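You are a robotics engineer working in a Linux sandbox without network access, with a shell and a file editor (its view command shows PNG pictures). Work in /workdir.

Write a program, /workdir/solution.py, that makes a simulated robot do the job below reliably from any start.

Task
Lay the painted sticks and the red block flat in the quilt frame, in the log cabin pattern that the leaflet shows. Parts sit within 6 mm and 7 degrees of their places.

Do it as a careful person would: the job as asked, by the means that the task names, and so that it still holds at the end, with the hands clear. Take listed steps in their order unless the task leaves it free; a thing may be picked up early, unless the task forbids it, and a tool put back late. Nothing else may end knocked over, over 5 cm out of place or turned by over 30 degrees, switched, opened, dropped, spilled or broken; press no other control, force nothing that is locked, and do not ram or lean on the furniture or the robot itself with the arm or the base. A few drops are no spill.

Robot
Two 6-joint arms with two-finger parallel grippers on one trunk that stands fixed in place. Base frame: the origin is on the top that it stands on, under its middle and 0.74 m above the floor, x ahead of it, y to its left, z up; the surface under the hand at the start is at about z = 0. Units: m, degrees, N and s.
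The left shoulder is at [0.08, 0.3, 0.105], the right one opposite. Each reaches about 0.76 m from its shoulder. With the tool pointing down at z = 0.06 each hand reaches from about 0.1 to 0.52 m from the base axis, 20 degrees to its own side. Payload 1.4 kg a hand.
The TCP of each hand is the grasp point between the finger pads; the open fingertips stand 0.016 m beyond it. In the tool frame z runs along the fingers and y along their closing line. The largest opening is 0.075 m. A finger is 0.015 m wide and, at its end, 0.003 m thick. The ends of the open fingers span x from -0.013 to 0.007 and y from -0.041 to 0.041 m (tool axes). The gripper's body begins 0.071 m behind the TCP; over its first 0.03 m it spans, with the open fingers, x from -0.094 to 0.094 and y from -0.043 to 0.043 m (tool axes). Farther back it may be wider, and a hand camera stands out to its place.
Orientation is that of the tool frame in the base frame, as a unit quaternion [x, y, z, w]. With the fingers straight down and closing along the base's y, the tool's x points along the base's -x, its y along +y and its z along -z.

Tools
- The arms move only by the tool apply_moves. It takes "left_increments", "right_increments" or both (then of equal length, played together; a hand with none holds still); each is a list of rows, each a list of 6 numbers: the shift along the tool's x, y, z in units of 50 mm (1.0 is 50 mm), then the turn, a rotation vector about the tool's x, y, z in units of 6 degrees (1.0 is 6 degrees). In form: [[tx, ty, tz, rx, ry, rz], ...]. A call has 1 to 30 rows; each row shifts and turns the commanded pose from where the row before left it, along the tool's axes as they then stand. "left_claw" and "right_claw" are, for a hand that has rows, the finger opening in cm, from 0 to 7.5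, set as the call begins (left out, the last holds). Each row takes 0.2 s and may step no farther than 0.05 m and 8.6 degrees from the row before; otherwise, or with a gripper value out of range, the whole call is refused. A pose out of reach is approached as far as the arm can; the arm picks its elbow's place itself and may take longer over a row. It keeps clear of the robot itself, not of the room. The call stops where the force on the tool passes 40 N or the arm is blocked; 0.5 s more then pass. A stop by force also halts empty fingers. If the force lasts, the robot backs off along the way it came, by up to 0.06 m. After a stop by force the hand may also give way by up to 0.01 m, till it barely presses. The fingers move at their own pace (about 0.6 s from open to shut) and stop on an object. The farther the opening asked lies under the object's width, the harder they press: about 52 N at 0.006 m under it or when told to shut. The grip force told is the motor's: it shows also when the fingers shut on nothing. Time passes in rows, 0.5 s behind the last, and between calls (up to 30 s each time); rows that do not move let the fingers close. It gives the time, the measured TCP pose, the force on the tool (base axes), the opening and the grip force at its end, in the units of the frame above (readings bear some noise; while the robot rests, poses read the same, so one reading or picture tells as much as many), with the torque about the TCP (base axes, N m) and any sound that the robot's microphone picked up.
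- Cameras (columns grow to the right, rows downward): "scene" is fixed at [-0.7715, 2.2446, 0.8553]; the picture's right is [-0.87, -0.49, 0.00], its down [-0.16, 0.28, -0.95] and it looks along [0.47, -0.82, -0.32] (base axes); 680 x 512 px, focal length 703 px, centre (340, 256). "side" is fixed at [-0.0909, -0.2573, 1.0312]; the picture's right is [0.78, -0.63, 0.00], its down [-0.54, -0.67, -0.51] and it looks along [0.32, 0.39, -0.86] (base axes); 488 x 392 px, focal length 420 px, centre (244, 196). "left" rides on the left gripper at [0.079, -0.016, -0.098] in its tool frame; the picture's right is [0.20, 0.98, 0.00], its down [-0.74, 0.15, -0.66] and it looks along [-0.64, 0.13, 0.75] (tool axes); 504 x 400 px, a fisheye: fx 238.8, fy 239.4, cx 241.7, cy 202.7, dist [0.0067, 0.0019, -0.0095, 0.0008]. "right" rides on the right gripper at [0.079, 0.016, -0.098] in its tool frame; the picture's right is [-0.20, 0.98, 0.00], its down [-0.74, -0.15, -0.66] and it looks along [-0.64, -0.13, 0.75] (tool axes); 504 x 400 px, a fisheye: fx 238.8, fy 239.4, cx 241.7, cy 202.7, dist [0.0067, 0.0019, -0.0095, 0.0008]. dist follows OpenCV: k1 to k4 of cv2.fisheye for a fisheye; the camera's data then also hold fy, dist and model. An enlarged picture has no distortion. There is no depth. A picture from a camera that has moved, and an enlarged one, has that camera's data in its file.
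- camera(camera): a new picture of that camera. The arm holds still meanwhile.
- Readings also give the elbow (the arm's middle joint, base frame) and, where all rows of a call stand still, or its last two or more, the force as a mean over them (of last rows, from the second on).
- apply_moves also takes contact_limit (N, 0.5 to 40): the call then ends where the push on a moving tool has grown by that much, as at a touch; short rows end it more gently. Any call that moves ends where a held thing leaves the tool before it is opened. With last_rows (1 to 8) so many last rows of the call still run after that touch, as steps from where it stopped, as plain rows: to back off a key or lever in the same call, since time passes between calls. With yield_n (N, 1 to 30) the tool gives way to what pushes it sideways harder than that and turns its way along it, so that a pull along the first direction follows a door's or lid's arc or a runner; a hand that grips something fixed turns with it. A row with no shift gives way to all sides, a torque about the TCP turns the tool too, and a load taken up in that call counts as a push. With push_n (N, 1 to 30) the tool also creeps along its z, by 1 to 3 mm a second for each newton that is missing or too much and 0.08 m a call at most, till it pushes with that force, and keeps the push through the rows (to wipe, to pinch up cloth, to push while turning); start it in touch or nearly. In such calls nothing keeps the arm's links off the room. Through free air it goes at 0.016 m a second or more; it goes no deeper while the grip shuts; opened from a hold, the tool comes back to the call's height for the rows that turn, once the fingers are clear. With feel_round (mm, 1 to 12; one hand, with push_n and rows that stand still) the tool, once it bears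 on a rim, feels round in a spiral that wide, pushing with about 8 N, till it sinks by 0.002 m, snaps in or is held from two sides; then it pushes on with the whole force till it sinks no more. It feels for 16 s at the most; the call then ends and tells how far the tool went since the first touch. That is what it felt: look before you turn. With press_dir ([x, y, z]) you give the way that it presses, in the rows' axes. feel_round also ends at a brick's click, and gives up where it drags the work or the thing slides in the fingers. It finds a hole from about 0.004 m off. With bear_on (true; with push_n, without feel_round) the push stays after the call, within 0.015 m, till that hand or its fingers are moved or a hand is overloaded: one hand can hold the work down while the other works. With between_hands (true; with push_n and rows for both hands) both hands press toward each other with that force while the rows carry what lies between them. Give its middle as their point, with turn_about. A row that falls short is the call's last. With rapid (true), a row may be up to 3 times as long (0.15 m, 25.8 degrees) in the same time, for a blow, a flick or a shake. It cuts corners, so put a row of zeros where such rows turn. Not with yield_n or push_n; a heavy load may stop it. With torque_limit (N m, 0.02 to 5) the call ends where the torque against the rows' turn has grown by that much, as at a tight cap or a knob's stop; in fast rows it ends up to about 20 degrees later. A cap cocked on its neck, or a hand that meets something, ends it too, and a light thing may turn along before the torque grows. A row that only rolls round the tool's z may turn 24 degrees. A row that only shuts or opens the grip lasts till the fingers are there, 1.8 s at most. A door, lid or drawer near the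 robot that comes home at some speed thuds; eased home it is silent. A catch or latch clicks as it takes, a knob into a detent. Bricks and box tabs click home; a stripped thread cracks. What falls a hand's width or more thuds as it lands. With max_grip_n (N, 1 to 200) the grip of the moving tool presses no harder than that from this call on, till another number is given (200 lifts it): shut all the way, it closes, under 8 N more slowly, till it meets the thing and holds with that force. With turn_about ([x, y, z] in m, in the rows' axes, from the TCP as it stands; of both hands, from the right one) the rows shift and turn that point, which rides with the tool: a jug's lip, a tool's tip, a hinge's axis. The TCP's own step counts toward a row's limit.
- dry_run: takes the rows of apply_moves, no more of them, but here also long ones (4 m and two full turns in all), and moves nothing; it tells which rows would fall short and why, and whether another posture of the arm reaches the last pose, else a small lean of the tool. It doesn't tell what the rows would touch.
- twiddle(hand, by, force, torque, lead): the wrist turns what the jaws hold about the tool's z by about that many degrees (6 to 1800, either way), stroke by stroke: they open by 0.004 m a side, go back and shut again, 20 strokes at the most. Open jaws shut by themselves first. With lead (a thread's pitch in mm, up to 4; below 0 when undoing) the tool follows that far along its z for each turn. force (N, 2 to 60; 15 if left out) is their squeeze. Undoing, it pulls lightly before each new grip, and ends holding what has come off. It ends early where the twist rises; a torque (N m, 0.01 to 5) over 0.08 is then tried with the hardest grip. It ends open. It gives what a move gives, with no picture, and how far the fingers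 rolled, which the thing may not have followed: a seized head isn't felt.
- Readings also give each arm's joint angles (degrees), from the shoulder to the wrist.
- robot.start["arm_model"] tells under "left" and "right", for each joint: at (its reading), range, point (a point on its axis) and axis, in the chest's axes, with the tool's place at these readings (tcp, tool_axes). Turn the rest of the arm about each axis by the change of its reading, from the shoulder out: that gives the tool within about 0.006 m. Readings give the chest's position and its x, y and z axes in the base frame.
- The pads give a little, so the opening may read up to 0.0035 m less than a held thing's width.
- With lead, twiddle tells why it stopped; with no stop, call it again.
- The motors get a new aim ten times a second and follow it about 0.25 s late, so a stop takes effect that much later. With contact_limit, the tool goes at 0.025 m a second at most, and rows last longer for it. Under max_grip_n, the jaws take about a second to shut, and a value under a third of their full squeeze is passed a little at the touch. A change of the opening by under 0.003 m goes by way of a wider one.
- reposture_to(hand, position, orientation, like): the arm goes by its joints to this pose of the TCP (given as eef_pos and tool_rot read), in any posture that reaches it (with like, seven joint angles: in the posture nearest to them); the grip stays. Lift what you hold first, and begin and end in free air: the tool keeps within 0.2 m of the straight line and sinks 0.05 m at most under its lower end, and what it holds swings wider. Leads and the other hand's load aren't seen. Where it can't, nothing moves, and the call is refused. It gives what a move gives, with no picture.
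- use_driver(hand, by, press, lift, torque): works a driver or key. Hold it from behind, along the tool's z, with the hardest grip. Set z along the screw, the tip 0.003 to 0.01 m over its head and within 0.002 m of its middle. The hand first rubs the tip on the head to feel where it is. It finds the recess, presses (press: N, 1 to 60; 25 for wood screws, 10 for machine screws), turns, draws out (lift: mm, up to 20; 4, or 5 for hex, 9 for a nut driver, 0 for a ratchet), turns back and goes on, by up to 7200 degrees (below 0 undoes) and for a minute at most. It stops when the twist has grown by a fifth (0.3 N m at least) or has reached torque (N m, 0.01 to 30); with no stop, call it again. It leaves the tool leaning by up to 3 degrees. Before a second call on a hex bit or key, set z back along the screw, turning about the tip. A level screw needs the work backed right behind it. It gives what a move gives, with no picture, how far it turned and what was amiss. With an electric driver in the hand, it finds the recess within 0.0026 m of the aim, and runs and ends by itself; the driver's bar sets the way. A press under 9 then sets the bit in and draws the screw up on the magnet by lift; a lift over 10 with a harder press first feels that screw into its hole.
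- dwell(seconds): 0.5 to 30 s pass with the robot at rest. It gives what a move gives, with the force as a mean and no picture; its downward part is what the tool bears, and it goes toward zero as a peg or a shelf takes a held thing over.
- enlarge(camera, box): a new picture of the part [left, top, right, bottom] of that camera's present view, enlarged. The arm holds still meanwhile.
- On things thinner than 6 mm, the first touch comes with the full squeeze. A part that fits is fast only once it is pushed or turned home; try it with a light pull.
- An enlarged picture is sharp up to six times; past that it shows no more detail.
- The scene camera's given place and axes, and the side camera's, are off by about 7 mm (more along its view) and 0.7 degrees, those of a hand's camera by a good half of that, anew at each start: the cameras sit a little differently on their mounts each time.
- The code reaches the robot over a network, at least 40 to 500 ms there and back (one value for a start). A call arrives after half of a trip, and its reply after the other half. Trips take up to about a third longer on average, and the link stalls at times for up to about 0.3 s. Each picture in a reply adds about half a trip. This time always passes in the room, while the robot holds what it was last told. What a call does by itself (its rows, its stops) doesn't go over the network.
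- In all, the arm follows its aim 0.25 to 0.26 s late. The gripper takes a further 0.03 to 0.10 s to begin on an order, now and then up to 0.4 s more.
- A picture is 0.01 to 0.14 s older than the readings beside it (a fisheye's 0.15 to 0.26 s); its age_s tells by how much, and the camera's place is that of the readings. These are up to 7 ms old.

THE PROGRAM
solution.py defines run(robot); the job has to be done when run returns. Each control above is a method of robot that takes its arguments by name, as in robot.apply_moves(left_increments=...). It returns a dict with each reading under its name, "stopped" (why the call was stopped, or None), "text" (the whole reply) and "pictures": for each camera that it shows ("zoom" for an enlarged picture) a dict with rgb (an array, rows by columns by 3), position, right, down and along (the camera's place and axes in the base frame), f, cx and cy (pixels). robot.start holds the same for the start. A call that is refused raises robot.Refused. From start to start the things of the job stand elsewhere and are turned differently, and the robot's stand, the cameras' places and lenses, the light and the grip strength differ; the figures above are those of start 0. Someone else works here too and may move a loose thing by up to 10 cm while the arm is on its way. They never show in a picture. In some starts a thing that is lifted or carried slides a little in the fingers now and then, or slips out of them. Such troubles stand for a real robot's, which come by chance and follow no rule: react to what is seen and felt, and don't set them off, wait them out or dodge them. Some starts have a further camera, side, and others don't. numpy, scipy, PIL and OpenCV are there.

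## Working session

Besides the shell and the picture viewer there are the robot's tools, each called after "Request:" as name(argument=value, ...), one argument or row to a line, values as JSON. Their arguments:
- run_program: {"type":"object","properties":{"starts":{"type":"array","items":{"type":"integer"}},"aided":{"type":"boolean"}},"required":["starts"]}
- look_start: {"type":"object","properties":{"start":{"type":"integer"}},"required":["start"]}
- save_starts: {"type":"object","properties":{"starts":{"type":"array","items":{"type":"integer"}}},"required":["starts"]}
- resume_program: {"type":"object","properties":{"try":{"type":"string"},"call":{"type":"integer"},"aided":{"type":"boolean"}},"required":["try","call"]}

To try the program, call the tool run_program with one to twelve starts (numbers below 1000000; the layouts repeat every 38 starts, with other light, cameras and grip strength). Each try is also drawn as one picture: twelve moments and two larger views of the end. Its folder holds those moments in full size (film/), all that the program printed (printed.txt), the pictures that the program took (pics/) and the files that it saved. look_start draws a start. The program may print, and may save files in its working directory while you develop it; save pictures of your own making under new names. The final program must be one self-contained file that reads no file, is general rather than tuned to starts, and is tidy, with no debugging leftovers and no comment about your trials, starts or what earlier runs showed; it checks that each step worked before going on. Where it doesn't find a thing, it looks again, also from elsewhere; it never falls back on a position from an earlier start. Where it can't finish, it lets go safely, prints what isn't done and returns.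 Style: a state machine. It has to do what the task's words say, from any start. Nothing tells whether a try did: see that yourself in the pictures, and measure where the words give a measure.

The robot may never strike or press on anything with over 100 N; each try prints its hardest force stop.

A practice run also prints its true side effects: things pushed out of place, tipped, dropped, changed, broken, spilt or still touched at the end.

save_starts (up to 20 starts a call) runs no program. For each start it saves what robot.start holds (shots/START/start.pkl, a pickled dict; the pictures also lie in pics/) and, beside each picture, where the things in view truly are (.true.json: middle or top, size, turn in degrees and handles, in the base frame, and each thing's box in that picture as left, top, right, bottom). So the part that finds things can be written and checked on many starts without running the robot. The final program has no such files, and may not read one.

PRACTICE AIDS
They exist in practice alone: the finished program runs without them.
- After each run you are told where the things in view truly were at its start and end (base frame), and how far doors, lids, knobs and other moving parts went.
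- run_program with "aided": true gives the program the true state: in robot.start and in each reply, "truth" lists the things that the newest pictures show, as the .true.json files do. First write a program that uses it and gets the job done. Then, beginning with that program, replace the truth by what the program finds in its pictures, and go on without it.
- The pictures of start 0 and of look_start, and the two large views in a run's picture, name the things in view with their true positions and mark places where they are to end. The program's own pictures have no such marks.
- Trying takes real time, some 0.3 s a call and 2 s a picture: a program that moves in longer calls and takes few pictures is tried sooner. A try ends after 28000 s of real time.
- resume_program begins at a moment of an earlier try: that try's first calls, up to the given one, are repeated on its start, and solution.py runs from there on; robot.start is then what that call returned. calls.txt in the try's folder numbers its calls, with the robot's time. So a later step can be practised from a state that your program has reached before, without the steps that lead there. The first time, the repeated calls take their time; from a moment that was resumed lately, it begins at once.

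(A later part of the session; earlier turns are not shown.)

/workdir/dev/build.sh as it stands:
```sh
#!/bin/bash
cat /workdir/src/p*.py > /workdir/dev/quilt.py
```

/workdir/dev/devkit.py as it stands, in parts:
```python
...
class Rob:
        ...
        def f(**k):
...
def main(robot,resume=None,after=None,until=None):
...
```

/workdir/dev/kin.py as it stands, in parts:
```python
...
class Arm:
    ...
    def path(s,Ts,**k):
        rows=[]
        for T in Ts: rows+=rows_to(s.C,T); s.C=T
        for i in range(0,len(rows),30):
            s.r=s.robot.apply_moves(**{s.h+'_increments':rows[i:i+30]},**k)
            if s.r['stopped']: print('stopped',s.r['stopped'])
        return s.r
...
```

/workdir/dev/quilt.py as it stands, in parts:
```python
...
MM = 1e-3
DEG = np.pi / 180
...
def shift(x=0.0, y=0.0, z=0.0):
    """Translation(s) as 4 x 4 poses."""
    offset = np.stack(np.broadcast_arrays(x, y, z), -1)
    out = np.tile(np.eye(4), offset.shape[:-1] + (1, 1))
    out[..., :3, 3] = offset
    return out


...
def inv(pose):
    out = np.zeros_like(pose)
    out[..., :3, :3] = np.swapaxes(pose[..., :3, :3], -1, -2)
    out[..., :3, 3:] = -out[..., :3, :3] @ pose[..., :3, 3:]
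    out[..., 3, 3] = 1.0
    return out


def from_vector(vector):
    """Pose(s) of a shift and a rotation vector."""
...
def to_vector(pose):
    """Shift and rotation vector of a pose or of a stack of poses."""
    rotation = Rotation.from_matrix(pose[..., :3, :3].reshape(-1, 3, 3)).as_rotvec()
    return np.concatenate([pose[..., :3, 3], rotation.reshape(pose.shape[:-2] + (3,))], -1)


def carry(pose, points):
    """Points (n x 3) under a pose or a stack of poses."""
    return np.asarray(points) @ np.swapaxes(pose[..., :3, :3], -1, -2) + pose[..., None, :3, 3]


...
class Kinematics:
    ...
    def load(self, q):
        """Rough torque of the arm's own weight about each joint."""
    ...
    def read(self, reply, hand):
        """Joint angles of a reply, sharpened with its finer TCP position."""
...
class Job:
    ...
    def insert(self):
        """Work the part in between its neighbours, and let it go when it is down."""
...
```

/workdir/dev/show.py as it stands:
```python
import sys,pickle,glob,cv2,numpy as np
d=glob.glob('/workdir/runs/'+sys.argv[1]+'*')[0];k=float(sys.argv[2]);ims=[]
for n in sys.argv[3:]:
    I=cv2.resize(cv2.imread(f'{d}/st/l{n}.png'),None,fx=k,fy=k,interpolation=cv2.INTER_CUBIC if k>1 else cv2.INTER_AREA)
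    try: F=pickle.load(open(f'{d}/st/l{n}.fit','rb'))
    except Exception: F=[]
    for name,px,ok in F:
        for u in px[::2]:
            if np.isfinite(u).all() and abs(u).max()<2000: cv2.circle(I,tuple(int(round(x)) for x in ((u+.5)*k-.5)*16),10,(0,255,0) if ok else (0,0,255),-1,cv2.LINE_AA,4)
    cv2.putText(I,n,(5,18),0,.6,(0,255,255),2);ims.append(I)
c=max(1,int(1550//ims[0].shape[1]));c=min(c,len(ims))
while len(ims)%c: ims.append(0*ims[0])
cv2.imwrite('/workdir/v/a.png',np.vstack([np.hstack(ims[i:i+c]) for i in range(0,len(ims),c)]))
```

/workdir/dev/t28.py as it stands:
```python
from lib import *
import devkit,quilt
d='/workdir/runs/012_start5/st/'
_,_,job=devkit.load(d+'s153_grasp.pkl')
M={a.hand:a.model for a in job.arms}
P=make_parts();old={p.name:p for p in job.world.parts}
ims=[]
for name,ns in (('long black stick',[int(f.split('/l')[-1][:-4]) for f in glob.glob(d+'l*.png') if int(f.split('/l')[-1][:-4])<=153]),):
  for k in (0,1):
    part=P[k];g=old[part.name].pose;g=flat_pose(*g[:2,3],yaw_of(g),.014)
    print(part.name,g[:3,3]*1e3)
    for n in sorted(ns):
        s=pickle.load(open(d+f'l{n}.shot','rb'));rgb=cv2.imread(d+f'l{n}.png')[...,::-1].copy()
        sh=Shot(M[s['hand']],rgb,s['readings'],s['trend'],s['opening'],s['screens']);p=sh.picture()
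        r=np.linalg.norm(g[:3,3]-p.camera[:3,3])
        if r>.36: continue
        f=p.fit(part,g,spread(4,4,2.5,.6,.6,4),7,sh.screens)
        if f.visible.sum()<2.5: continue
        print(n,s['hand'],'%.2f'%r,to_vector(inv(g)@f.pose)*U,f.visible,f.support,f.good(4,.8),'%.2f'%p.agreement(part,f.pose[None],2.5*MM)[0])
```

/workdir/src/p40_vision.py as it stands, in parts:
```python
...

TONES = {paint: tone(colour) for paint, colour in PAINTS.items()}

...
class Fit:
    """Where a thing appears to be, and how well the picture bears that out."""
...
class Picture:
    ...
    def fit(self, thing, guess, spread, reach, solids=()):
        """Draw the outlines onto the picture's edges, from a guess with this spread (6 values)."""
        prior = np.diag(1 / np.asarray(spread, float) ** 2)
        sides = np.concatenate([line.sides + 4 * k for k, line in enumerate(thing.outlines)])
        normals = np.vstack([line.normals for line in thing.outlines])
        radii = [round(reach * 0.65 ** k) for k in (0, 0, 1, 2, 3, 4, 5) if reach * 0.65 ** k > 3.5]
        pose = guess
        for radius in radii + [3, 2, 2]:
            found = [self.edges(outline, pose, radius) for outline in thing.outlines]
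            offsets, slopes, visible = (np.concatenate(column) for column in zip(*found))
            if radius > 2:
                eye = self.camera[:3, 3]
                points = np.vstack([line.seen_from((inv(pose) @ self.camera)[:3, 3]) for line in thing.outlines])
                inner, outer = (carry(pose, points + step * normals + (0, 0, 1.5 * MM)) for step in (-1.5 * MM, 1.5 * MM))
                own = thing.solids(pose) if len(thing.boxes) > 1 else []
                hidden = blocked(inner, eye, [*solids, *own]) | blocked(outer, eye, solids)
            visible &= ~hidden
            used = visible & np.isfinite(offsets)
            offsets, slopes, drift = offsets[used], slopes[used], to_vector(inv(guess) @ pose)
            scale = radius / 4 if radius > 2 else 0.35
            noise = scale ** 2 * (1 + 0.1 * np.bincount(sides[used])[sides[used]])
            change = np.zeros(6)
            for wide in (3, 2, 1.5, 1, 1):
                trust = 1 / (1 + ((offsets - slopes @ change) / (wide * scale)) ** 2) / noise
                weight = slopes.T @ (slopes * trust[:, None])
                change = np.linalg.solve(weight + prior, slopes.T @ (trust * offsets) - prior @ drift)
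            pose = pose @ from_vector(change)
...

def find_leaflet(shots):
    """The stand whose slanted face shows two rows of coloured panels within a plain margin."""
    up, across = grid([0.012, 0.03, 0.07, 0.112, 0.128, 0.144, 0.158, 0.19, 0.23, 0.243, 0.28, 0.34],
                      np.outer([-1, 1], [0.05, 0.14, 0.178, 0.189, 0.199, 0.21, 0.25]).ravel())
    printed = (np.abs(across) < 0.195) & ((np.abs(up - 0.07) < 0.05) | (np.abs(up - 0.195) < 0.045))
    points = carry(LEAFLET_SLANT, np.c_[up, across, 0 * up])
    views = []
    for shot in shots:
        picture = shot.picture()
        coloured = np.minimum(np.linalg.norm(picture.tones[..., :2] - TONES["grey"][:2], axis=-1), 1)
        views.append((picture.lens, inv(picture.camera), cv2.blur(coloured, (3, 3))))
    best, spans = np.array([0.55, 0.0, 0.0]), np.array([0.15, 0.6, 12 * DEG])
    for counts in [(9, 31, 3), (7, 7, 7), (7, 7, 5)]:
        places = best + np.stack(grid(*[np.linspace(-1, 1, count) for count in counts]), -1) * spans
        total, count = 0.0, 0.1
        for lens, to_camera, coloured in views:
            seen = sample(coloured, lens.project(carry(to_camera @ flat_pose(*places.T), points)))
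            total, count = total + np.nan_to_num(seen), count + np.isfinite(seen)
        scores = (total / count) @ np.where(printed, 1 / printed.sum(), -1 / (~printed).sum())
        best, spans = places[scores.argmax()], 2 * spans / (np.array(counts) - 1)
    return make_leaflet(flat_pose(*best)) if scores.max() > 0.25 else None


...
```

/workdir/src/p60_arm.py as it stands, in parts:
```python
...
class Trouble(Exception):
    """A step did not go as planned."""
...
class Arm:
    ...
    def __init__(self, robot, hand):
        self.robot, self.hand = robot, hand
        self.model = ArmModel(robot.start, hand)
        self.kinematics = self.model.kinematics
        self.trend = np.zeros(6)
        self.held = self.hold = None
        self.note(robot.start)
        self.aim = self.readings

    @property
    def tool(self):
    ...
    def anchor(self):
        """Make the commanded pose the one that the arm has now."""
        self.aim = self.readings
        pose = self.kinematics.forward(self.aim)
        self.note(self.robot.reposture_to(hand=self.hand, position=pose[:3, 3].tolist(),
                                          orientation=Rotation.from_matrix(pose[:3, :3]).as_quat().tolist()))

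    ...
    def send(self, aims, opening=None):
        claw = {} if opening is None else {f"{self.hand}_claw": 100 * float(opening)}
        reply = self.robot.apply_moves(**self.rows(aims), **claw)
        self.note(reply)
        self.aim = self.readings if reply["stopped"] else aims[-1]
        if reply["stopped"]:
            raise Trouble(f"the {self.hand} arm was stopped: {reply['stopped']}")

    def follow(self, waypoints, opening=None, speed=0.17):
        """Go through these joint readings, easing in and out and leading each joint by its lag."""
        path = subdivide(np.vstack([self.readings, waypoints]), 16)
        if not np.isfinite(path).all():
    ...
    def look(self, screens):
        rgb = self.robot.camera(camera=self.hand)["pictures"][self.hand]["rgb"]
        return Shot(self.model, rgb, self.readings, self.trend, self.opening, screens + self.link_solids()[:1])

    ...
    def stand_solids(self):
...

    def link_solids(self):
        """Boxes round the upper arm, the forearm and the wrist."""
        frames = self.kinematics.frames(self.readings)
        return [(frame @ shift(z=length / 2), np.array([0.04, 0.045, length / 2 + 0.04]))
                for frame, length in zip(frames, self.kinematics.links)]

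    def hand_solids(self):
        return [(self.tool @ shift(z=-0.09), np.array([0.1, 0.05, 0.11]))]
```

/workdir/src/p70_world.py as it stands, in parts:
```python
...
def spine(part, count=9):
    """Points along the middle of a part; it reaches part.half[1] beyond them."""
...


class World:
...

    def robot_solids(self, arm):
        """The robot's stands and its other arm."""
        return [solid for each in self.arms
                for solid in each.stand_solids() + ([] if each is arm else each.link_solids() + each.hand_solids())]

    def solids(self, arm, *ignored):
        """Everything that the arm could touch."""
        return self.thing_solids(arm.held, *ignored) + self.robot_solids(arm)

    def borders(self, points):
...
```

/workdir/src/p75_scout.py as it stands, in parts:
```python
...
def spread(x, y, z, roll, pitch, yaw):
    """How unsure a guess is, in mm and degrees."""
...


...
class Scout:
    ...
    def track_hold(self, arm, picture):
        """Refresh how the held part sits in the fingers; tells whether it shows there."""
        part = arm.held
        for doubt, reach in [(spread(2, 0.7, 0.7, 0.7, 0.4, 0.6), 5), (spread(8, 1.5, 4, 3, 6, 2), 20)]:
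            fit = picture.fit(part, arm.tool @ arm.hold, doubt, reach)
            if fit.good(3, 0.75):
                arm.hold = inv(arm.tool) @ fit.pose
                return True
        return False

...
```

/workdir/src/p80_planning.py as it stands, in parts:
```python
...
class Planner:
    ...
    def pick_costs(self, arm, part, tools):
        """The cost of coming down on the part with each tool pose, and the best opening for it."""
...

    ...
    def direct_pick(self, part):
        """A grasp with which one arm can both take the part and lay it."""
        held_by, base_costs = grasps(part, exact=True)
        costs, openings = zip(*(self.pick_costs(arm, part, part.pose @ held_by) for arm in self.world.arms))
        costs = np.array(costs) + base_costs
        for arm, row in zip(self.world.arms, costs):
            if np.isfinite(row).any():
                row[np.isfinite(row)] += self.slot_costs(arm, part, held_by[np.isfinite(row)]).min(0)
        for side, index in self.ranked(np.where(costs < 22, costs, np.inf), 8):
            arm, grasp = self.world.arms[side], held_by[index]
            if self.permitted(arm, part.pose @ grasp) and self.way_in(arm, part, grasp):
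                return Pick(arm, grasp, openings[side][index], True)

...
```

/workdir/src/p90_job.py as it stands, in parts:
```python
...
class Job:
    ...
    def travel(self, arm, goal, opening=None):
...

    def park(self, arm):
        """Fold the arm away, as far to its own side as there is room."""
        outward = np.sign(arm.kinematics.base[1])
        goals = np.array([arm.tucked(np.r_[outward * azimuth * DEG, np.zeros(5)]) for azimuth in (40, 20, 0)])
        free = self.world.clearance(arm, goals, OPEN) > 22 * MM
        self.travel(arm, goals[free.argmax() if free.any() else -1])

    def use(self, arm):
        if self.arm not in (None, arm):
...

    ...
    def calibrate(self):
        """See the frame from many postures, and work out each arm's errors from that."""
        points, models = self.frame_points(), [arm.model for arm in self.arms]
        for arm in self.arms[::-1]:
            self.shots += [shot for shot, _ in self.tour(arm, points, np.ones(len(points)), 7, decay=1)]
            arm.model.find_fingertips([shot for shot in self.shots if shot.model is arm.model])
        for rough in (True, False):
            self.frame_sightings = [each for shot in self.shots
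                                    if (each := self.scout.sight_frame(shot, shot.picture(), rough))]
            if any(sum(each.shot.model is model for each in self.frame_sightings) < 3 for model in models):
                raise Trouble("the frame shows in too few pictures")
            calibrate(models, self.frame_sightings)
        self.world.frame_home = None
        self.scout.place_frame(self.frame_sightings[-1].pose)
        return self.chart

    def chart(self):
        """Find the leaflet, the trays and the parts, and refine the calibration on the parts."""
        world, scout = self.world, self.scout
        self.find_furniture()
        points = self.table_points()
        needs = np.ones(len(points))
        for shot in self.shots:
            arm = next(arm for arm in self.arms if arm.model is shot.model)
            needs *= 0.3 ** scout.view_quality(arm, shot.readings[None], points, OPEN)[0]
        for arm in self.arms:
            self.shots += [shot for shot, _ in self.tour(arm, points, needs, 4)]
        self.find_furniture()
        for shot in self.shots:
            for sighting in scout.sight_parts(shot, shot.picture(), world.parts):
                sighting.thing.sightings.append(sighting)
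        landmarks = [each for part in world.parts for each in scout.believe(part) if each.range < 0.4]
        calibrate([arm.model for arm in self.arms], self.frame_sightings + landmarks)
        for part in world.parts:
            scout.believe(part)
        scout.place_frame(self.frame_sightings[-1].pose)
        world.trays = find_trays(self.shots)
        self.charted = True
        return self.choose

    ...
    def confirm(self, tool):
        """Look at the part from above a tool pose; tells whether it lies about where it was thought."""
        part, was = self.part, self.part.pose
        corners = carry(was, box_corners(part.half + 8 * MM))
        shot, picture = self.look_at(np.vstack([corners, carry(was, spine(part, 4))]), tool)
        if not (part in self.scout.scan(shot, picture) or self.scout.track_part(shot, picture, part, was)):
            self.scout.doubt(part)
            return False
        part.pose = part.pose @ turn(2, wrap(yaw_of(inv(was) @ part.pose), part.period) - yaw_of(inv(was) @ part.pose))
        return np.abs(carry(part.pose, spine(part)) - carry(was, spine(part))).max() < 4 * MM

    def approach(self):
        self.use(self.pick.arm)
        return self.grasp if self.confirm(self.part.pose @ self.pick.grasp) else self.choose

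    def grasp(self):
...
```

```bash
cd /workdir; python - <<'E'
import re
s=open('src/p40_vision.py').read()
old=s[s.index("            offsets, slopes, drift = offsets[used]"):s.index("def find_leaflet")]
new='''            # Blur makes a thing look a little fatter or thinner all round; that is a seventh unknown.
            offsets, slopes = offsets[used], np.c_[slopes[used], np.ones(used.sum())]
            drift, change = np.r_[to_vector(inv(guess) @ pose), 0], np.zeros(7)
            scale = radius / 4 if radius > 2 else 0.35
            noise = scale ** 2 * (1 + 0.1 * np.bincount(sides[used])[sides[used]])
            for wide in (3, 2, 1.5, 1, 1):
                trust = 1 / (1 + ((offsets - slopes @ change) / (wide * scale)) ** 2) / noise
                weight = slopes.T @ (slopes * trust[:, None])
                change = np.linalg.solve(weight + prior, slopes.T @ (trust * offsets) - prior @ drift)
            pose = pose @ from_vector(change[:6])
        misses = offsets - slopes @ change
        count = np.bincount(sides)
        weight = weight[:6, :6] - np.outer(weight[6, :6], weight[6, :6]) / (weight + prior)[6, 6]
        return Fit(pose, weight, (slopes.T @ (trust * misses))[:6], np.bincount(sides, visible) / count,
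                   np.bincount(sides[used], np.abs(misses) < 1, len(count)) / count,
                   np.abs((drift + change)[:6] / spread)[2:5].max())


'''
s=s.replace(old,new).replace("prior = np.diag(1 / np.asarray(spread, float) ** 2)","prior = np.diag(1 / np.r_[spread, SWELL] ** 2)")
s=s.replace('TONES = {','SWELL = 0.4\nTONES = {')
open('src/p40_vision.py','w').write(s)
E
dev/build.sh; cd dev; python t28.py; python t27.py x; python -c "
import json;d=json.load(open('/workdir/shots/5/pics/000_scene.true.json')) if 0 else 0
import glob;f=glob.glob('/workdir/shots/5/*/*.true.json')+glob.glob('/workdir/shots/5/*.true.json');print(open(f[0]).read()[:900].replace('\n',''))"
```

```text
long black stick [ 398.9 -215.9   14. ]
19 right 0.32 [ 0.3 -1.  -0.1  0.   0.   0. ] [1. 1. 0. 1.] [1. 1. 0. 1.] False 0.60
25 right 0.27 [ 2.3 -0.7 -1.2 -0.   0.2 -0. ] [1. 1. 1. 1.] [1. 1. 1. 1.] True 0.65
124 right 0.27 [ 2.6  0.4 -1.4 -0.   0.4  0.3] [1. 1. 1. 1.] [1.  1.  1.  0.9] True 0.60
135 left 0.27 [ 0.1  0.6 -0.7 -0.1 -0.   0.2] [1.  0.9 0.  0.8] [1.  0.9 0.  0.8] False 0.48
142 left 0.22 [ 0.9  0.1 -4.  -0.   0.5 -0.1] [1. 1. 1. 1.] [1. 1. 1. 1.] True 0.58
149 right 0.22 [ 2.5 -0.4 -1.4 -0.   0.1  0.2] [1. 1. 1. 1.] [1. 1. 1. 1.] True 0.57
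153 right 0.24 [ 2.2 -0.3 -0.9 -0.1  0.2  0. ] [1. 1. 1. 1.] [1. 1. 1. 1.] True 0.63
short black stick [356.3 -77.5  14. ]
19 right 0.32 [ 1.2  1.2 -1.   0.  -0.1 -0.5] [0.  0.8 1.  0.8] [0.  0.8 1.  0.6] False 0.25
27 right 0.34 [ 1.5  2.  -0.7 -0.  -0.  -0.3] [1. 1. 1. 1.] [1.  1.  1.  0.8] True 0.49
34 right 0.30 [-0.   2.2 -1.2  0.  -0.2 -0.2] [1. 1. 1. 1.] [1. 1. 1. 1.] True 0.61
36 right 0.36 [-0.6  2.5 -0.8  0.  -0.1 -0.3] [1. 1. 1. 1.] [1.  0.8 1.  1. ] True 0.37
54 left 0.31 [ 0.3  3.  -1.2  0.1 -0.2 -0.3] [1. 1. 1. 1.] [1. 1. 1. 1.] True 0.58
142 left 0.21 [ 1.8  1.5 -4.2  0.  -0.1 -0.5] [1. 1. 1. 1.] [1.  1.  1.  0.8] True 0.21
149 right 0.21 [ 0.7  0.7 -1.6 -0.1 -0.1 -0.4] [0.  0.9 1.  0.9] [0.  0.9 1.  0.7] False 0.27
153 right 0.25 [ 0.7  0.5 -1.4 -0.  -0.1 -0.5] [0. 1. 1. 1.] [0.  0.9 1.  0.7] False 0.25
x pink 7/7 dz -0.7+-0.6 xy 0.5 sc 0.68 | 40/40 dz 0.0+-2.1 xy 1.0 sc 0.64 |
x white 4/4 dz -0.0+-0.5 xy 0.6 sc 0.80 | 12/12 dz -0.0+-0.6 xy 0.8 sc 0.51 |
x beige 2/3 dz -1.7+-0.2 xy 1.1 sc 0.83 | 27/27 dz -0.4+-1.2 xy 1.0 sc 0.69 |
x teal 4/4 dz -1.9+-0.8 xy 0.3 sc 0.78 | 42/43 dz -0.7+-1.9 xy 1.1 sc 0.45 |
x yellow 4/4 dz -0.4+-0.8 xy 0.5 sc 0.86 | 35/36 dz -0.9+-1.4 xy 1.2 sc 0.57 |
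x red 1/1 dz -1.1+-0.0 xy 0.3 sc 0.48 | 12/12 dz -0.4+-1.0 xy 0.8 sc 0.20 |
x purple 1/1 dz 1.4+-0.0 xy 0.8 sc 0.61 | 28/30 dz 0.2+-2.5 xy 1.2 sc 0.46 |
x blue 8/8 dz -0.6+-0.5 xy 0.7 sc 0.45 | 30/30 dz 0.2+-1.2 xy 1.0 sc 0.52 |
{"time_s": 0.0, "things": [{"name": "quilt frame", "centre": [0.209, 0.096, 0.01], "size": [0.213, 0.213, 0.02], "yaw": -10.0, "tilt": 0, "foot_top_z": [0.0, 0.02], "box": [227, 171, 311, 249]}, {"name": "red block", "centre": [0.479, 0.153, 0.009], "size": [0.036, 0.036, 0.018], "yaw": 155.0, "tilt": 0, "foot_top_z": [0.0, 0.018]}, {"name": "short yellow stick", "centre": [0.482, 0.583, 0.009], "size": [0.036, 0.018, 0.018], "yaw": 32.0, "tilt": 0, "foot_top_z": [0.0, 0.018], "box": [50, 279, 68, 289]}, {"name": "long yellow stick", "centre": [0.443, 0.276, 0.014], "size": [0.054, 0.018, 0.018], "yaw": -69.0, "tilt": 0, "foot_top_z": [0.005, 0.023], "box": [149, 203, 163, 221]}, {"name": "short teal stick", "centre": [0.533, -0.198, 0.009], "size": [0.054, 0.018, 0.018], "yaw": -96.0, "tilt": 0, "foot_top_z": [0.0, 0.018], "box": [223, 113, 237, 125]}, {"name": "long teal stick", "centr
```

```bash
cd /workdir; python - <<'E'
def sub(f,a,b,n=1):
    s=open(f).read();assert s.count(a)>=1,(f,a);open(f,'w').write(s.replace(a,b) if n==0 else s.replace(a,b,n))
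f='src/p60_arm.py'
sub(f,"        self.aim = self.readings\n\n    @property","        self.aim = self.rest = self.readings\n\n    @property")
sub(f,'''            raise Trouble(f"the {self.hand} arm was stopped: {reply['stopped']}")
''','''            raise Trouble(f"the {self.hand} arm was stopped: {reply['stopped']}")
        if "out of reach" in reply["text"] and np.abs(self.aim - self.readings).max() > 2 * DEG:
            self.anchor()
            raise Trouble(f"the {self.hand} arm fell short of its mark")
''')
sub(f,"screens + self.link_solids()[:1])","screens + self.link_solids(self.readings)[:1])")
sub(f,'''    def link_solids(self):
        """Boxes round the upper arm, the forearm and the wrist."""
        frames = self.kinematics.frames(self.readings)
        return [(frame @ shift(z=length / 2), np.array([0.04, 0.045, length / 2 + 0.04]))
                for frame, length in zip(frames, self.kinematics.links)]

    def hand_solids(self):
        return [(self.tool @ shift(z=-0.09), np.array([0.1, 0.05, 0.11]))]
''','''    def link_solids(self, readings):
        """Boxes round the upper arm, the forearm, the wrist and the hand."""
        frames = self.kinematics.frames(readings)
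        links = [(frame @ shift(z=length / 2), np.array([0.04, 0.045, length / 2 + 0.04]))
                 for frame, length in zip(frames, self.kinematics.links)]
        return links + [(frames[-1] @ shift(z=-0.09), np.array([0.1, 0.05, 0.11]))]
''')
f='src/p70_world.py'
sub(f,'''    def robot_solids(self, arm):
        """The robot's stands and its other arm."""
        return [solid for each in self.arms
                for solid in each.stand_solids() + ([] if each is arm else each.link_solids() + each.hand_solids())]
''','''    def robot_solids(self, arm, margin=0.0):
        """The robot's stands, and its other arm where that rests while this one works."""
        other, = (each for each in self.arms if each is not arm)
        links = [(pose, half + margin) for pose, half in other.link_solids(other.rest)]
        return arm.stand_solids() + other.stand_solids() + links
''')
sub(f,"+ self.robot_solids(arm)\n","+ self.robot_solids(arm, 25 * MM)\n")
f='src/p90_job.py'
sub(f,'''        self.travel(arm, goals[free.argmax() if free.any() else -1])
''','''        self.travel(arm, goals[free.argmax() if free.any() else -1])
        arm.rest = arm.readings
''')
sub(f,'''        self.charted = True
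''','''        for arm in self.arms[::-1]:
            self.use(arm)
        self.charted = True
''') if 0 else 0
sub(f,'''        return np.abs(carry(part.pose, spine(part)) - carry(was, spine(part))).max() < 4 * MM

    def approach(self):
        self.use(self.pick.arm)
        return self.grasp if self.confirm(self.part.pose @ self.pick.grasp) else self.choose
''','''        return np.abs(carry(part.pose, spine(part)) - carry(was, spine(part))).max() < 12 * MM

    def approach(self):
        """Make sure of where the part lies, and that the fingers have room beside it."""
        part, pick = self.part, self.pick
        self.use(pick.arm)
        if not self.confirm(part.pose @ pick.grasp):
            return self.choose
        (cost,), (pick.opening,) = self.planner.pick_costs(pick.arm, part, (part.pose @ pick.grasp)[None])
        return self.grasp if cost < 16 else self.choose
''')
f='src/p80_planning.py'
sub(f,"np.where(costs < 22, costs, np.inf)","np.where(costs < 14 + 4 * self.whim, costs, np.inf)")
f='src/p75_scout.py'
sub(f,"[(spread(2, 0.7, 0.7, 0.7, 0.4, 0.6), 5), (spread(8, 1.5, 4, 3, 6, 2), 20)]","[(spread(3, 0.7, 0.7, 0.7, 0.6, 0.6), 6), (spread(10, 1, 2, 1, 6, 1), 20)]")
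E
dev/build.sh; cat dev/t26.py; grep -n "hand_solids\|link_solids" src/* dev/devkit.py
```

```text
from lib import *
import collections
L=pickle.load(open('lay.pkl','rb'))
class R:
    def __init__(s,n): s.start=pickle.load(open(f'../shots/{n}/start.pkl','rb'))
Arm.allows=lambda s,w:True
def setup(s):
    r=R(s);arms=[Arm(r,h) for h in('left','right')]
    for a in arms: a.model.errors[:]=0;a.readings=a.tucked(a.readings);a.readings[0]=0
    w=World(arms);T=L[s];f=T['quilt frame'];w.frame.pose=w.frame_home=flat_pose(*f['centre'][:2],wrap(f['yaw']*DEG,np.pi/2))
    ys=[t['centre'][1] for n,t in T.items() if t['centre'][2]>.012];y0=f['centre'][1]
    w.trays=[make_tray(flat_pose(.351,y0+d,0),np.array([.158,.1395])) for d in(-.29,.29)];w.leaflet=make_leaflet(flat_pose(.54,y0,0))
    for p in w.parts:
        if p.name in T: p.pose=flat_pose(*T[p.name]['centre'][:2],T[p.name]['yaw']*DEG,T[p.name]['centre'][2])
    return w
if __name__=='__main__':
  for s in [int(x) for x in sys.argv[1:]]:
    w=setup(s);P=Planner(w);out=[];t0=time.time()
    for p in w.parts:
        cl=lambda a:setattr(a,'link_solids',lambda:[]) or setattr(a,'hand_solids',lambda:[])
        for a in w.arms: cl(a)
        if p.pose is None:
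            hb,bc=grasps(p,True);c=min((P.slot_costs(a,p,hb).min(0)+bc).min() for a in w.arms);out.append('%.0f'%c)
        else:
            r=min(np.linalg.norm(p.pose[:2,3]-a.kinematics.base) for a in w.arms);k=P.direct_pick(p)
            if k: out.append('.')
            else:
                k=P.relay_pick(p)
                if k:
                    p.pose=P.spot(k.arm,p,k.grasp);out.append(k.arm.hand[0]+('%.0f'%(r*100))+('' if P.direct_pick(p) else '?'))
                else: out.append('X%s%.0f'%(p.name[0]+p.paint[:3],r*100))
        w.set_laid(w.laid+[p])
    print(s,'%.0fs'%(time.time()-t0),' '.join(out),flush=True)
src/p60_arm.py:113:        return Shot(self.model, rgb, self.readings, self.trend, self.opening, screens + self.link_solids(self.readings)[:1])
src/p60_arm.py:129:    def link_solids(self, readings):
src/p70_world.py:75:        links = [(pose, half + margin) for pose, half in other.link_solids(other.rest)]
```

```bash
cd /workdir; cat > dev/sol_dev.py <<'E'
import sys
sys.path.insert(0,'/workdir/dev')
import devkit
def run(robot):
    devkit.main(robot,until=lambda job,n:len(job.world.laid)>=5 or job.troubles>4)
E
cp dev/sol_dev.py solution.py
```

```text
(no output)
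```

Request:
run_program(
  starts=[5,7,9],
  aided=true,
)

```text
start 5: the program ran to its end; ended at 594 s after 246 calls; force stops 0; side effects: none; picture: runs/015_start5/film.png
truly, at the start (base frame, m): quilt frame middle [0.209, 0.096, 0.01], turned -10.0 degrees; red block middle [0.479, 0.153, 0.009], turned 155.0 degrees; short yellow stick middle [0.482, 0.583, 0.009], turned 32.0 degrees; long yellow stick middle [0.443, 0.276, 0.014], turned -69.0 degrees; short teal stick middle [0.533, -0.198, 0.009], turned -96.0 degrees; long teal stick middle [0.446, -0.12, 0.014], turned 0.0 degrees; short pink stick middle [0.271, 0.367, 0.014], turned -21.0 degrees; long pink stick middle [0.35, 0.27, 0.014], turned 163.0 degrees; short purple stick middle [0.118, -0.168, 0.009], turned 70.0 degrees; long purple stick middle [0.428, -0.17, 0.014], turned 0.0 degrees; short beige stick middle [0.158, 0.414, 0.009], turned 96.0 degrees; long beige stick middle [0.29, 0.455, 0.014], turned 3.0 degrees; short blue stick middle [0.259, -0.236, 0.014], turned 105.0 degrees; long blue stick middle [0.457, 0.034, 0.009], turned 101.0 degrees; short white stick middle [0.32, 0.609, 0.009], turned 153.0 degrees; long white stick middle [0.459, 0.412, 0.014], turned -74.0 degrees
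truly, at the end (base frame, m): quilt frame middle [0.209, 0.096, 0.01], turned -10.0 degrees; red block middle [0.479, 0.153, 0.009], turned 155.0 degrees; short yellow stick middle [0.482, 0.583, 0.009], turned 32.0 degrees; long yellow stick middle [0.443, 0.276, 0.014], turned -69.0 degrees; short teal stick middle [0.533, -0.198, 0.009], turned -96.0 degrees; long teal stick middle [0.446, -0.12, 0.014], turned 0.0 degrees; short pink stick middle [0.271, 0.367, 0.014], turned -21.0 degrees; long pink stick middle [0.35, 0.27, 0.014], turned 163.0 degrees; short purple stick middle [0.118, -0.168, 0.009], turned 70.0 degrees; long purple stick middle [0.428, -0.17, 0.014], turned 0.0 degrees; short beige stick middle [0.158, 0.414, 0.009], turned 96.0 degrees; long beige stick middle [0.29, 0.455, 0.014], turned 3.0 degrees; short blue stick middle [0.259, -0.236, 0.014], turned 105.0 degrees; long blue stick middle [0.457, 0.034, 0.009], turned 101.0 degrees; short white stick middle [0.32, 0.609, 0.009], turned 153.0 degrees; long white stick middle [0.459, 0.412, 0.014], turned -74.0 degrees
survey: the left arm fell short of its mark
survey: the right arm fell short of its mark
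survey: the left arm fell short of its mark
long black stick: it did not go down
long black stick: it does not show in the frame

start 7: the program ran to its end; ended at 105 s after 50 calls; force stops 0; side effects: none; picture: runs/015_start7/film.png
truly, at the start (base frame, m): quilt frame middle [0.33, -0.121, 0.01], turned -95.0 degrees; red block middle [0.606, 0.2, 0.009], turned -41.0 degrees; short yellow stick middle [0.114, 0.026, 0.009], turned 31.0 degrees; long yellow stick middle [0.603, 0.297, 0.009], turned 118.0 degrees; short teal stick middle [0.176, -0.355, 0.009], turned -88.0 degrees; long teal stick middle [0.446, -0.32, 0.014], turned 0.0 degrees; short pink stick middle [0.392, 0.388, 0.009], turned -6.0 degrees; long pink stick middle [0.308, 0.029, 0.009], turned -6.0 degrees; short purple stick middle [0.263, -0.47, 0.014], turned 0.0 degrees; long purple stick middle [0.333, -0.327, 0.014], turned 0.0 degrees; short beige stick middle [0.258, 0.176, 0.014], turned 71.0 degrees; long beige stick middle [0.419, 0.135, 0.014], turned 0.0 degrees; short blue stick middle [0.281, -0.37, 0.014], turned 0.0 degrees; long blue stick middle [0.41, -0.47, 0.014], turned 0.0 degrees; short white stick middle [0.29, 0.285, 0.014], turned 0.0 degrees; long white stick middle [0.495, -0.057, 0.009], turned -101.0 degrees
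truly, at the end (base frame, m): quilt frame middle [0.33, -0.121, 0.01], turned -95.0 degrees; red block middle [0.606, 0.2, 0.009], turned -41.0 degrees; short yellow stick middle [0.114, 0.026, 0.009], turned 31.0 degrees; long yellow stick middle [0.603, 0.297, 0.009], turned 118.0 degrees; short teal stick middle [0.176, -0.355, 0.009], turned -88.0 degrees; long teal stick middle [0.446, -0.32, 0.014], turned 0.0 degrees; short pink stick middle [0.392, 0.388, 0.009], turned -6.0 degrees; long pink stick middle [0.308, 0.029, 0.009], turned -6.0 degrees; short purple stick middle [0.263, -0.47, 0.014], turned 0.0 degrees; long purple stick middle [0.333, -0.327, 0.014], turned 0.0 degrees; short beige stick middle [0.258, 0.176, 0.014], turned 71.0 degrees; long beige stick middle [0.419, 0.135, 0.014], turned 0.0 degrees; short blue stick middle [0.281, -0.37, 0.014], turned 0.0 degrees; long blue stick middle [0.41, -0.47, 0.014], turned 0.0 degrees; short white stick middle [0.29, 0.285, 0.014], turned 0.0 degrees; long white stick middle [0.495, -0.057, 0.009], turned -101.0 degrees
survey: the right arm has no free way
survey: the right arm has no free way
survey: the right arm has no free way
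survey: the right arm has no free way
survey: the right arm has no free way

start 9: the program ran to its end; ended at 687 s after 234 calls; force stops 0; side effects: none; picture: runs/015_start9/film.png
truly, at the start (base frame, m): quilt frame middle [0.313, 0.086, 0.01], turned -88.0 degrees; red block middle [0.397, 0.475, 0.014], turned 88.0 degrees; short yellow stick middle [0.197, 0.226, 0.009], turned -16.0 degrees; long yellow stick middle [0.45, 0.461, 0.014], turned 75.0 degrees; short teal stick middle [0.23, -0.122, 0.014], turned -95.0 degrees; long teal stick middle [0.479, 0.01, 0.009], turned -16.0 degrees; short pink stick middle [0.232, 0.303, 0.014], turned 90.0 degrees; long pink stick middle [0.263, 0.624, 0.009], turned 56.0 degrees; short purple stick middle [0.071, -0.056, 0.009], turned 85.0 degrees; long purple stick middle [0.399, -0.122, 0.014], turned 24.0 degrees; short beige stick middle [0.272, 0.435, 0.014], turned 0.0 degrees; long beige stick middle [0.388, 0.302, 0.014], turned 152.0 degrees; short blue stick middle [0.295, -0.192, 0.014], turned -171.0 degrees; long blue stick middle [0.411, -0.293, 0.014], turned 0.0 degrees; short white stick middle [0.29, 0.485, 0.014], turned 0.0 degrees; long white stick middle [0.377, 0.378, 0.014], turned -177.0 degrees
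truly, at the end (base frame, m): quilt frame middle [0.313, 0.086, 0.01], turned -88.0 degrees; red block middle [0.397, 0.475, 0.014], turned 88.0 degrees; short yellow stick middle [0.197, 0.226, 0.009], turned -16.0 degrees; long yellow stick middle [0.45, 0.461, 0.014], turned 75.0 degrees; short teal stick middle [0.23, -0.122, 0.014], turned -95.0 degrees; long teal stick middle [0.479, 0.01, 0.009], turned -16.0 degrees; short pink stick middle [0.232, 0.303, 0.014], turned 90.0 degrees; long pink stick middle [0.263, 0.624, 0.009], turned 56.0 degrees; short purple stick middle [0.071, -0.056, 0.009], turned 85.0 degrees; long purple stick middle [0.399, -0.122, 0.014], turned 24.0 degrees; short beige stick middle [0.272, 0.435, 0.014], turned 0.0 degrees; long beige stick middle [0.388, 0.302, 0.014], turned 152.0 degrees; short blue stick middle [0.295, -0.192, 0.014], turned -171.0 degrees; long blue stick middle [0.411, -0.293, 0.014], turned 0.0 degrees; short white stick middle [0.29, 0.485, 0.014], turned 0.0 degrees; long white stick middle [0.377, 0.378, 0.014], turned -177.0 degrees
long black stick: it does not show in the frame
long black stick: it is not to be seen
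long black stick: it is not to be seen
long black stick: it is not to be seen
long black stick: the right arm fell short of its mark
```

```bash
cd /workdir; for s in 5 7 9; do echo == $s; grep -v "^   look" runs/015_start$s/log.txt | cut -c1-330 | head -52; done
```

```text
== 5
0 t=0 cpu=1 BEGIN  
4 t=6 cpu=1 SURVEY  
   TROUBLE the left arm fell short of its mark
8 t=13 cpu=1 RECOVER  
9 t=14 cpu=1 SURVEY  
37 t=82 cpu=6 CALIBRATE  
   TROUBLE the right arm fell short of its mark
43 t=100 cpu=6 RECOVER  
44 t=101 cpu=6 SURVEY  
70 t=164 cpu=15 CALIBRATE  
   TROUBLE the left arm fell short of its mark
101 t=234 cpu=16 RECOVER  
102 t=234 cpu=16 SURVEY  
127 t=289 cpu=30 CALIBRATE  
156 t=356 cpu=67 CHART  
   leaflet [545.8 124.4] trays [(array([371.8, 383.3]), np.float64(139.0), np.float64(160.0)), (array([ 366. , -191.5]), np.float64(165.0), np.float64(140.0))] frame [218.6  99.7] [15, 22]
   seen {'lbla': (13, 13), 'sbla': (20, 21), 'lwhi': (9, 9), 'swhi': (3, 3), 'lblu': (18, 19), 'sblu': (15, 15), 'lbei': (4, 4), 'sbei': (11, 11), 'lpur': (13, 13), 'spur': (16, 16), 'lpin': (25, 25), 'spin': (23, 23), 'ltea': (21, 21), 'stea': (11, 11), 'lyel': (19, 19), 'syel': (7, 7), 'rred': (17, 17)}
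175 t=432 cpu=146 CHOOSE  
175 t=432 cpu=148 APPROACH long black stick at [ 401.6 -216.8   14. ] yaw -0 right RELAY grasp [-2.1  0.  14.6] z [0.13, 0.0, -0.99] open 35
177 t=467 cpu=149 GRASP long black stick 
   go 179 settle miss [1.2 1.8 1.2] F [-4.7, -0.5, -0.8]
   go 180 settle miss [ 0.1  1.  -0.3] F [1.4, 0.4, 0.9]
   go 181 grasp miss [0.2 1.4 0.5] F [0.1, 0.2, 1.2]
   fingers 182 0.0 -> 16.3
     fit hold long black s d [ 0.1 -0.2 -0.2 -0.2 -0.   0.1] vis [0.  0.5 1.  0.6] sup [0.  0.5 1.  0.6] str 0.3
184 t=477 cpu=149 PUT_DOWN long black stick 
     fit hold long black s d [ 0.1 -0.  -0.2 -0.2  0.   0. ] vis [0.  0.5 1.  0.6] sup [0.  0.5 1.  0.6] str 0.3
   go 187 put_down miss [0.6 0.9 0.1] F [-0.7, 0.8, 2.3]
   fingers 188 25.0 -> 24.5
   go 189 let_go miss [ 1.4  1.9 -0.2] F [-0.4, 0.4, -1.6]
189 t=488 cpu=150 CHOOSE long black stick 
189 t=488 cpu=150 APPROACH long black stick at [ 320.5 -209.2   14. ] yaw -75 right direct grasp [ 2.1 -0.  15.1] z [-0.13, 0.0, -0.99] open 35
192 t=497 cpu=151 GRASP long black stick 
   go 194 settle miss [1.  1.5 1.5] F [-2.7, -0.6, -0.3]
   go 195 settle miss [1.1 0.4 1.2] F [1.8, 0.9, 0.3]
   go 196 settle miss [0.8 2.2 1. ] F [0.3, 0.1, -0.2]
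   go 197 grasp miss [0.7 0.7 1. ] F [-0.9, 1.3, 1.7]
   fingers 198 0.0 -> 16.5
     fit hold long black s d [-0.6  0.1 -0.2  0.3  0.1 -0. ] vis [1.  0.6 0.  0.5] sup [1.  0.6 0.  0.4] str 0.4
200 t=510 cpu=151 BRING long black stick 
     fit frame quilt frame d [ 0.1  0.2 -0.1  0.1  0.1  0.3] 4.2/4.3 firm str 0.3
202 t=514 cpu=152 INSERT long black stick 
   way ((-1, 0), np.float64(0.011))
     fit hold long black s d [-0.   0.  -0.2  0.2 -0.   0. ] vis [1.  0.6 0.  0.5] sup [1.  0.6 0.  0.4] str 0.3
     fit frame quilt frame d [ 0.9 -0.2  0.5  0.1 -0.2 -0.4] 4.1/5.0 firm str 0.3
   go 205 settle miss [-0.3  1.3  0.1] F [0.2, 0.9, 1.4]
   go 206 settle miss [-1.2  1.2 -0. ] F [0.8, 4.8, -0.1]
   go 207 settle miss [ 0.1  1.  -0.1] F [0.5, 4.3, 1.3]
   go 208 insert miss [-1.2  0.6  0.2] F [-0.1, 2.6, 0.1]
   DEV 209 [-0.  -0.2  1.4 -2.  -0.   0.3] q [76.7 37.  58.  79.9 -3.  -5.6] ["right joints allow a turn about the tool's z of: [130.0, -110.0]"]
   go 209 insert miss [-0.5 -2.6  6.2] F [0.3, 4.3, 3.3]
     fit hold long black s d [-0.1  0.  -0.2  0.2  0.1 -0.1] vis [1.  0.6 0.  0.5] sup [1.  0.6 0.  0.4] str 0.3
== 7
0 t=0 cpu=1 BEGIN  
4 t=6 cpu=1 SURVEY  
30 t=62 cpu=6 CALIBRATE  
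   TROUBLE the right arm has no free way
45 t=101 cpu=8 RECOVER  
46 t=102 cpu=8 SURVEY  
   TROUBLE the right arm has no free way
46 t=102 cpu=8 RECOVER  
47 t=103 cpu=8 SURVEY  
   TROUBLE the right arm has no free way
47 t=103 cpu=8 RECOVER  
48 t=104 cpu=8 SURVEY  
   TROUBLE the right arm has no free way
48 t=104 cpu=8 RECOVER  
49 t=105 cpu=8 SURVEY  
   TROUBLE the right arm has no free way
END 49 105.2 laid 0 troubles 5
TRUTH n 15 worst mm/deg/tilt [558.3  89.    0. ]
== 9
0 t=0 cpu=1 BEGIN  
4 t=7 cpu=1 SURVEY  
29 t=70 cpu=6 CALIBRATE  
59 t=147 cpu=24 CHART  
   leaflet [529.2 146.7] trays [(array([348.9, 378.6]), np.float64(160.0), np.float64(139.0)), (array([ 341.9, -222. ]), np.float64(160.0), np.float64(139.0))] frame [306.8  81.6] [10, 10]
   seen {'lbla': (6, 6), 'sbla': (8, 8), 'lwhi': (3, 3), 'swhi': (1, 1), 'lblu': (8, 8), 'sblu': (10, 10), 'lbei': (8, 8), 'sbei': (2, 2), 'lpur': (12, 12), 'spur': (2, 2), 'lpin': (3, 3), 'spin': (9, 9), 'ltea': (16, 16), 'stea': (16, 16), 'lyel': (4, 4), 'syel': (12, 12), 'rred': (2, 2)}
78 t=224 cpu=62 CHOOSE  
78 t=224 cpu=63 APPROACH long black stick at [ 382.2 -248.5   14. ] yaw -1 right RELAY grasp [-0.  0. 14.] z [0.0, 0.0, -1.0] open 35
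80 t=258 cpu=64 GRASP long black stick 
   go 82 settle miss [0.  1.7 0.3] F [-2.4, -0.7, 0.6]
   go 83 settle miss [0.1 1.1 0.5] F [-5.3, 0.5, -0.9]
   go 84 grasp miss [-0.2  1.1 -1.2] F [5.2, 1.2, 1.1]
   fingers 85 0.0 -> 16.8
     fit hold long black s d [-0.5 -0.5 -0.1 -0.2 -0.1  0. ] vis [0.  0.4 1.  0.5] sup [0.  0.4 1.  0.5] str 0.3
87 t=272 cpu=64 PUT_DOWN long black stick 
     fit hold long black s d [ 0.  -0.  -0.1 -0.2 -0.1  0. ] vis [0.  0.4 1.  0.5] sup [0.  0.4 1.  0.5] str 0.3
   go 90 put_down miss [ 0.4  0.5 -0.6] F [-1.0, 0.7, 1.7]
   fingers 91 25.0 -> 24.7
   go 92 let_go miss [-0.9  0.6 -0.9] F [-0.3, 0.0, -3.1]
92 t=284 cpu=65 CHOOSE long black stick 
92 t=284 cpu=66 APPROACH long black stick at [200.4 -49.5   9. ] yaw 0 left direct grasp [-24.8   0.   15.1] z [0.13, 0.0, -0.99] open 35
     fit part long black s d [ 0.6  0.3 -0.9  0.3 -0.1 -0.1] vis [1. 1. 1. 1.] sup [1. 1. 1. 1.] str 0.5
95 t=294 cpu=67 GRASP long black stick 
   go 97 settle miss [1.  0.6 0.5] F [-1.9, 3.8, -1.1]
   go 98 grasp miss [ 0.7  1.6 -0.1] F [0.4, -0.2, 0.9]
   fingers 99 0.0 -> 16.4
     fit hold long black s d [ 0.9 -0.1 -0.2  0.1  0.1 -0.8] vis [0.  0.5 1.  0.3] sup [0.  0.5 1.  0.3] str 0.2
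101 t=306 cpu=67 BRING long black stick 
     fit frame quilt frame d [ 0.5 -0.4  0.4 -0.1  0.  -0.1] 5.9/6.3 firm str 0.2
103 t=312 cpu=67 INSERT long black stick 
   way ((-1, 0), np.float64(0.011))
     fit hold long black s d [ 0.  -0.  -0.1  0.1  0.  -0. ] vis [0.  0.5 1.  0.3] sup [0.  0.5 1.  0.3] str 0.1
     fit frame quilt frame d [-0.6 -0.6  0.8 -0.1 -0.  -0.1] 4.2/5.4 firm str 0.4
   go 106 settle miss [-0.9  0.   0. ] F [0.2, 0.0, 0.5]
   go 107 insert miss [-0.7  0.8 -1. ] F [0.4, -0.2, 1.8]
   go 108 insert miss [ 1.7 -2.9 -0.8] F [0.1, 0.4, 3.2]
     fit hold long black s d [ 0.2  0.  -0.1  0.1  0.   0. ] vis [0.  0.5 1.  0.3] sup [0.  0.5 1.  0.3] str 0.1
   fingers 110 25.0 -> 24.9
   go 111 let_go miss [ 0.1  0.8 -0.4] F [0.3, -1.4, -1.0]
111 t=328 cpu=67 CHECK long black stick 
     fit frame quilt frame d [-0.4  0.9  0.2  0.   0.   0.4] 5.0/6.1 firm str 0.1
     fit part long black s d [ 1.4  1.4 -0.2  0.4 -0.6  0.1] vis [1. 1. 0. 1.] sup [0.7 0.9 0.  0.9] str 0.6
   offset [ 1.4 12.4 -0.2  0.4 -0.6  0.1]
113 t=331 cpu=68 PUSH long black stick 
   go 115 push miss [ 0.4  1.3 -0.7] F [1.1, 0.2, 2.0]
   go 116 push miss [ 1.6  1.2 -0.5] F [3.6, -2.4, 1.4]
   go 117 push miss [ 0.   0.4 -1.9] F [-0.3, 0.4, -2.1]
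117 t=342 cpu=68 CHECK long black stick 
     fit frame quilt frame d [ 0.4 -0.4  0.4  0.1 -0.1 -0.3] 6.2/6.5 firm str 0.3
     fit part long black s d [-1.2 -0.2 -0.6  0.1  0.2  0.2] vis [1. 1. 0. 0.] sup [1.  0.9 0.  0. ] str 0.3
   TROUBLE it does not show in the frame
119 t=345 cpu=69 RECOVER long black stick 
```

```bash
cd /workdir; grep -v "^   look" runs/015_start5/log.txt | cut -c1-250 | sed -n 53,100p; python dev/show.py 015_start9 1 113 119 >/dev/null; cp v/a.png v/b.png; python dev/show.py 015_start5 1.5 204 210; python - <<'E'
import cv2,numpy as np
a=cv2.imread('/workdir/v/a.png');b=cv2.imread('/workdir/v/b.png');b=cv2.resize(b,(a.shape[1],a.shape[0]));cv2.imwrite('/workdir/v/a.png',np.vstack([a,b]))
E
grep -n "" runs/015_start5/calls.txt | sed -n 5,9p | cut -c1-400
```

```text
   TROUBLE it did not go down
210 t=526 cpu=152 RECOVER long black stick 
     fit hold long black s d [-0.   0.1 -0.2  0.3  0.2  0.1] vis [1.  0.6 0.  0.5] sup [1.  0.6 0.  0.5] str 0.4
213 t=529 cpu=152 PUT_DOWN long black stick 
     fit hold long black s d [-0.   0.  -0.1  0.2  0.1  0.1] vis [1.  0.6 0.  0.5] sup [1.  0.6 0.  0.5] str 0.2
   go 216 put_down miss [-0.8  0.9 -0.6] F [1.0, -1.0, 1.6]
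   fingers 217 25.0 -> 24.3
   go 218 let_go miss [ 0.4 -0.9 -0.9] F [-1.2, -0.1, -2.5]
218 t=541 cpu=153 CHOOSE long black stick 
218 t=541 cpu=154 APPROACH long black stick at [ 379.1 -209.1   14. ] yaw 165 right direct grasp [ 4.1 -0.  15.5] z [-0.26, 0.0, -0.97] open 35
220 t=543 cpu=155 GRASP long black stick 
   go 222 settle miss [0.7 0.3 0.5] F [-4.5, -0.1, -1.8]
   go 223 grasp miss [-0.3  1.   0.3] F [0.5, -0.4, 1.7]
   fingers 224 0.0 -> 16.4
     fit hold long black s d [-0.   0.2 -0.1  0.1 -0.1  0. ] vis [1.  0.6 0.  0.5] sup [1.  0.6 0.  0.5] str 0.2
226 t=553 cpu=155 BRING long black stick 
     fit frame quilt frame d [-0.4  0.4  0.5 -0.  -0.2  0.2] 5.7/5.7 firm str 0.3
228 t=558 cpu=155 INSERT long black stick 
   way ((1, 0), np.float64(0.011))
     fit hold long black s d [-0.   0.1 -0.2  0.2 -0.  -0.1] vis [1.  0.6 0.  0.5] sup [1.  0.6 0.  0.5] str 0.2
     fit frame quilt frame d [ 0.5 -0.3  0.5  0.  -0.1 -0.2] 3.8/4.6 firm str 0.2
   go 231 settle miss [ 0.6 -0.9  0.3] F [0.6, 0.6, 0.8]
   go 232 insert miss [-0.7 -1.4 -0.4] F [1.2, 0.1, 1.8]
   go 233 insert miss [-0.5  2.9  1.4] F [0.5, -0.8, -0.9]
     fit hold long black s d [ 0.4 -0.  -0.1  0.1 -0.1  0. ] vis [1.  0.6 0.  0.5] sup [0.8 0.6 0.  0.5] str 0.2
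   fingers 235 25.0 -> 24.5
   go 236 let_go miss [ 1.  -1.  -2.2] F [-0.5, -0.6, -2.4]
236 t=570 cpu=156 CHECK long black stick 
     fit frame quilt frame d [-1.6 -0.3  0.4  0.  -0.1  0.1] 5.2/5.9 firm str 0.2
     fit part long black s d [-1.   1.2 -0.   0.3  0.3  0.1] vis [0. 1. 1. 1.] sup [0.  0.9 1.  0.9] str 0.3
   offset [-1.  12.2 -0.   0.3  0.3  0.1]
238 t=572 cpu=156 PUSH long black stick 
   go 241 push miss [ 0.8  0.4 -0.8] F [0.1, -0.5, 2.0]
   go 242 push miss [ 2.2 -0.3  1. ] F [0.7, -0.6, -0.4]
   go 243 push miss [ 0.5 -0.6  0.5] F [-0.9, -0.5, -2.7]
243 t=590 cpu=156 CHECK long black stick 
     fit frame quilt frame d [ 0.8  1.3 -1.6  0.7 -0.2 -0.4] 5.5/5.8 firm str 1.4
     fit part long black s d [-0.3  0.5 -0.2 -0.   0.1  0.5] vis [1. 1. 0. 0.] sup [1. 1. 0. 0.] str 0.1
   TROUBLE it does not show in the frame
END 245 592.8 laid 0 troubles 5
TRUTH n 15 worst mm/deg/tilt [606.4  86.    0. ]
5:5 9.8 s apply_moves
6:6 9.9 s camera
7:7 12.3 s apply_moves
8:8 13.1 s reposture_to
9:9 13.8 s reposture_to
```

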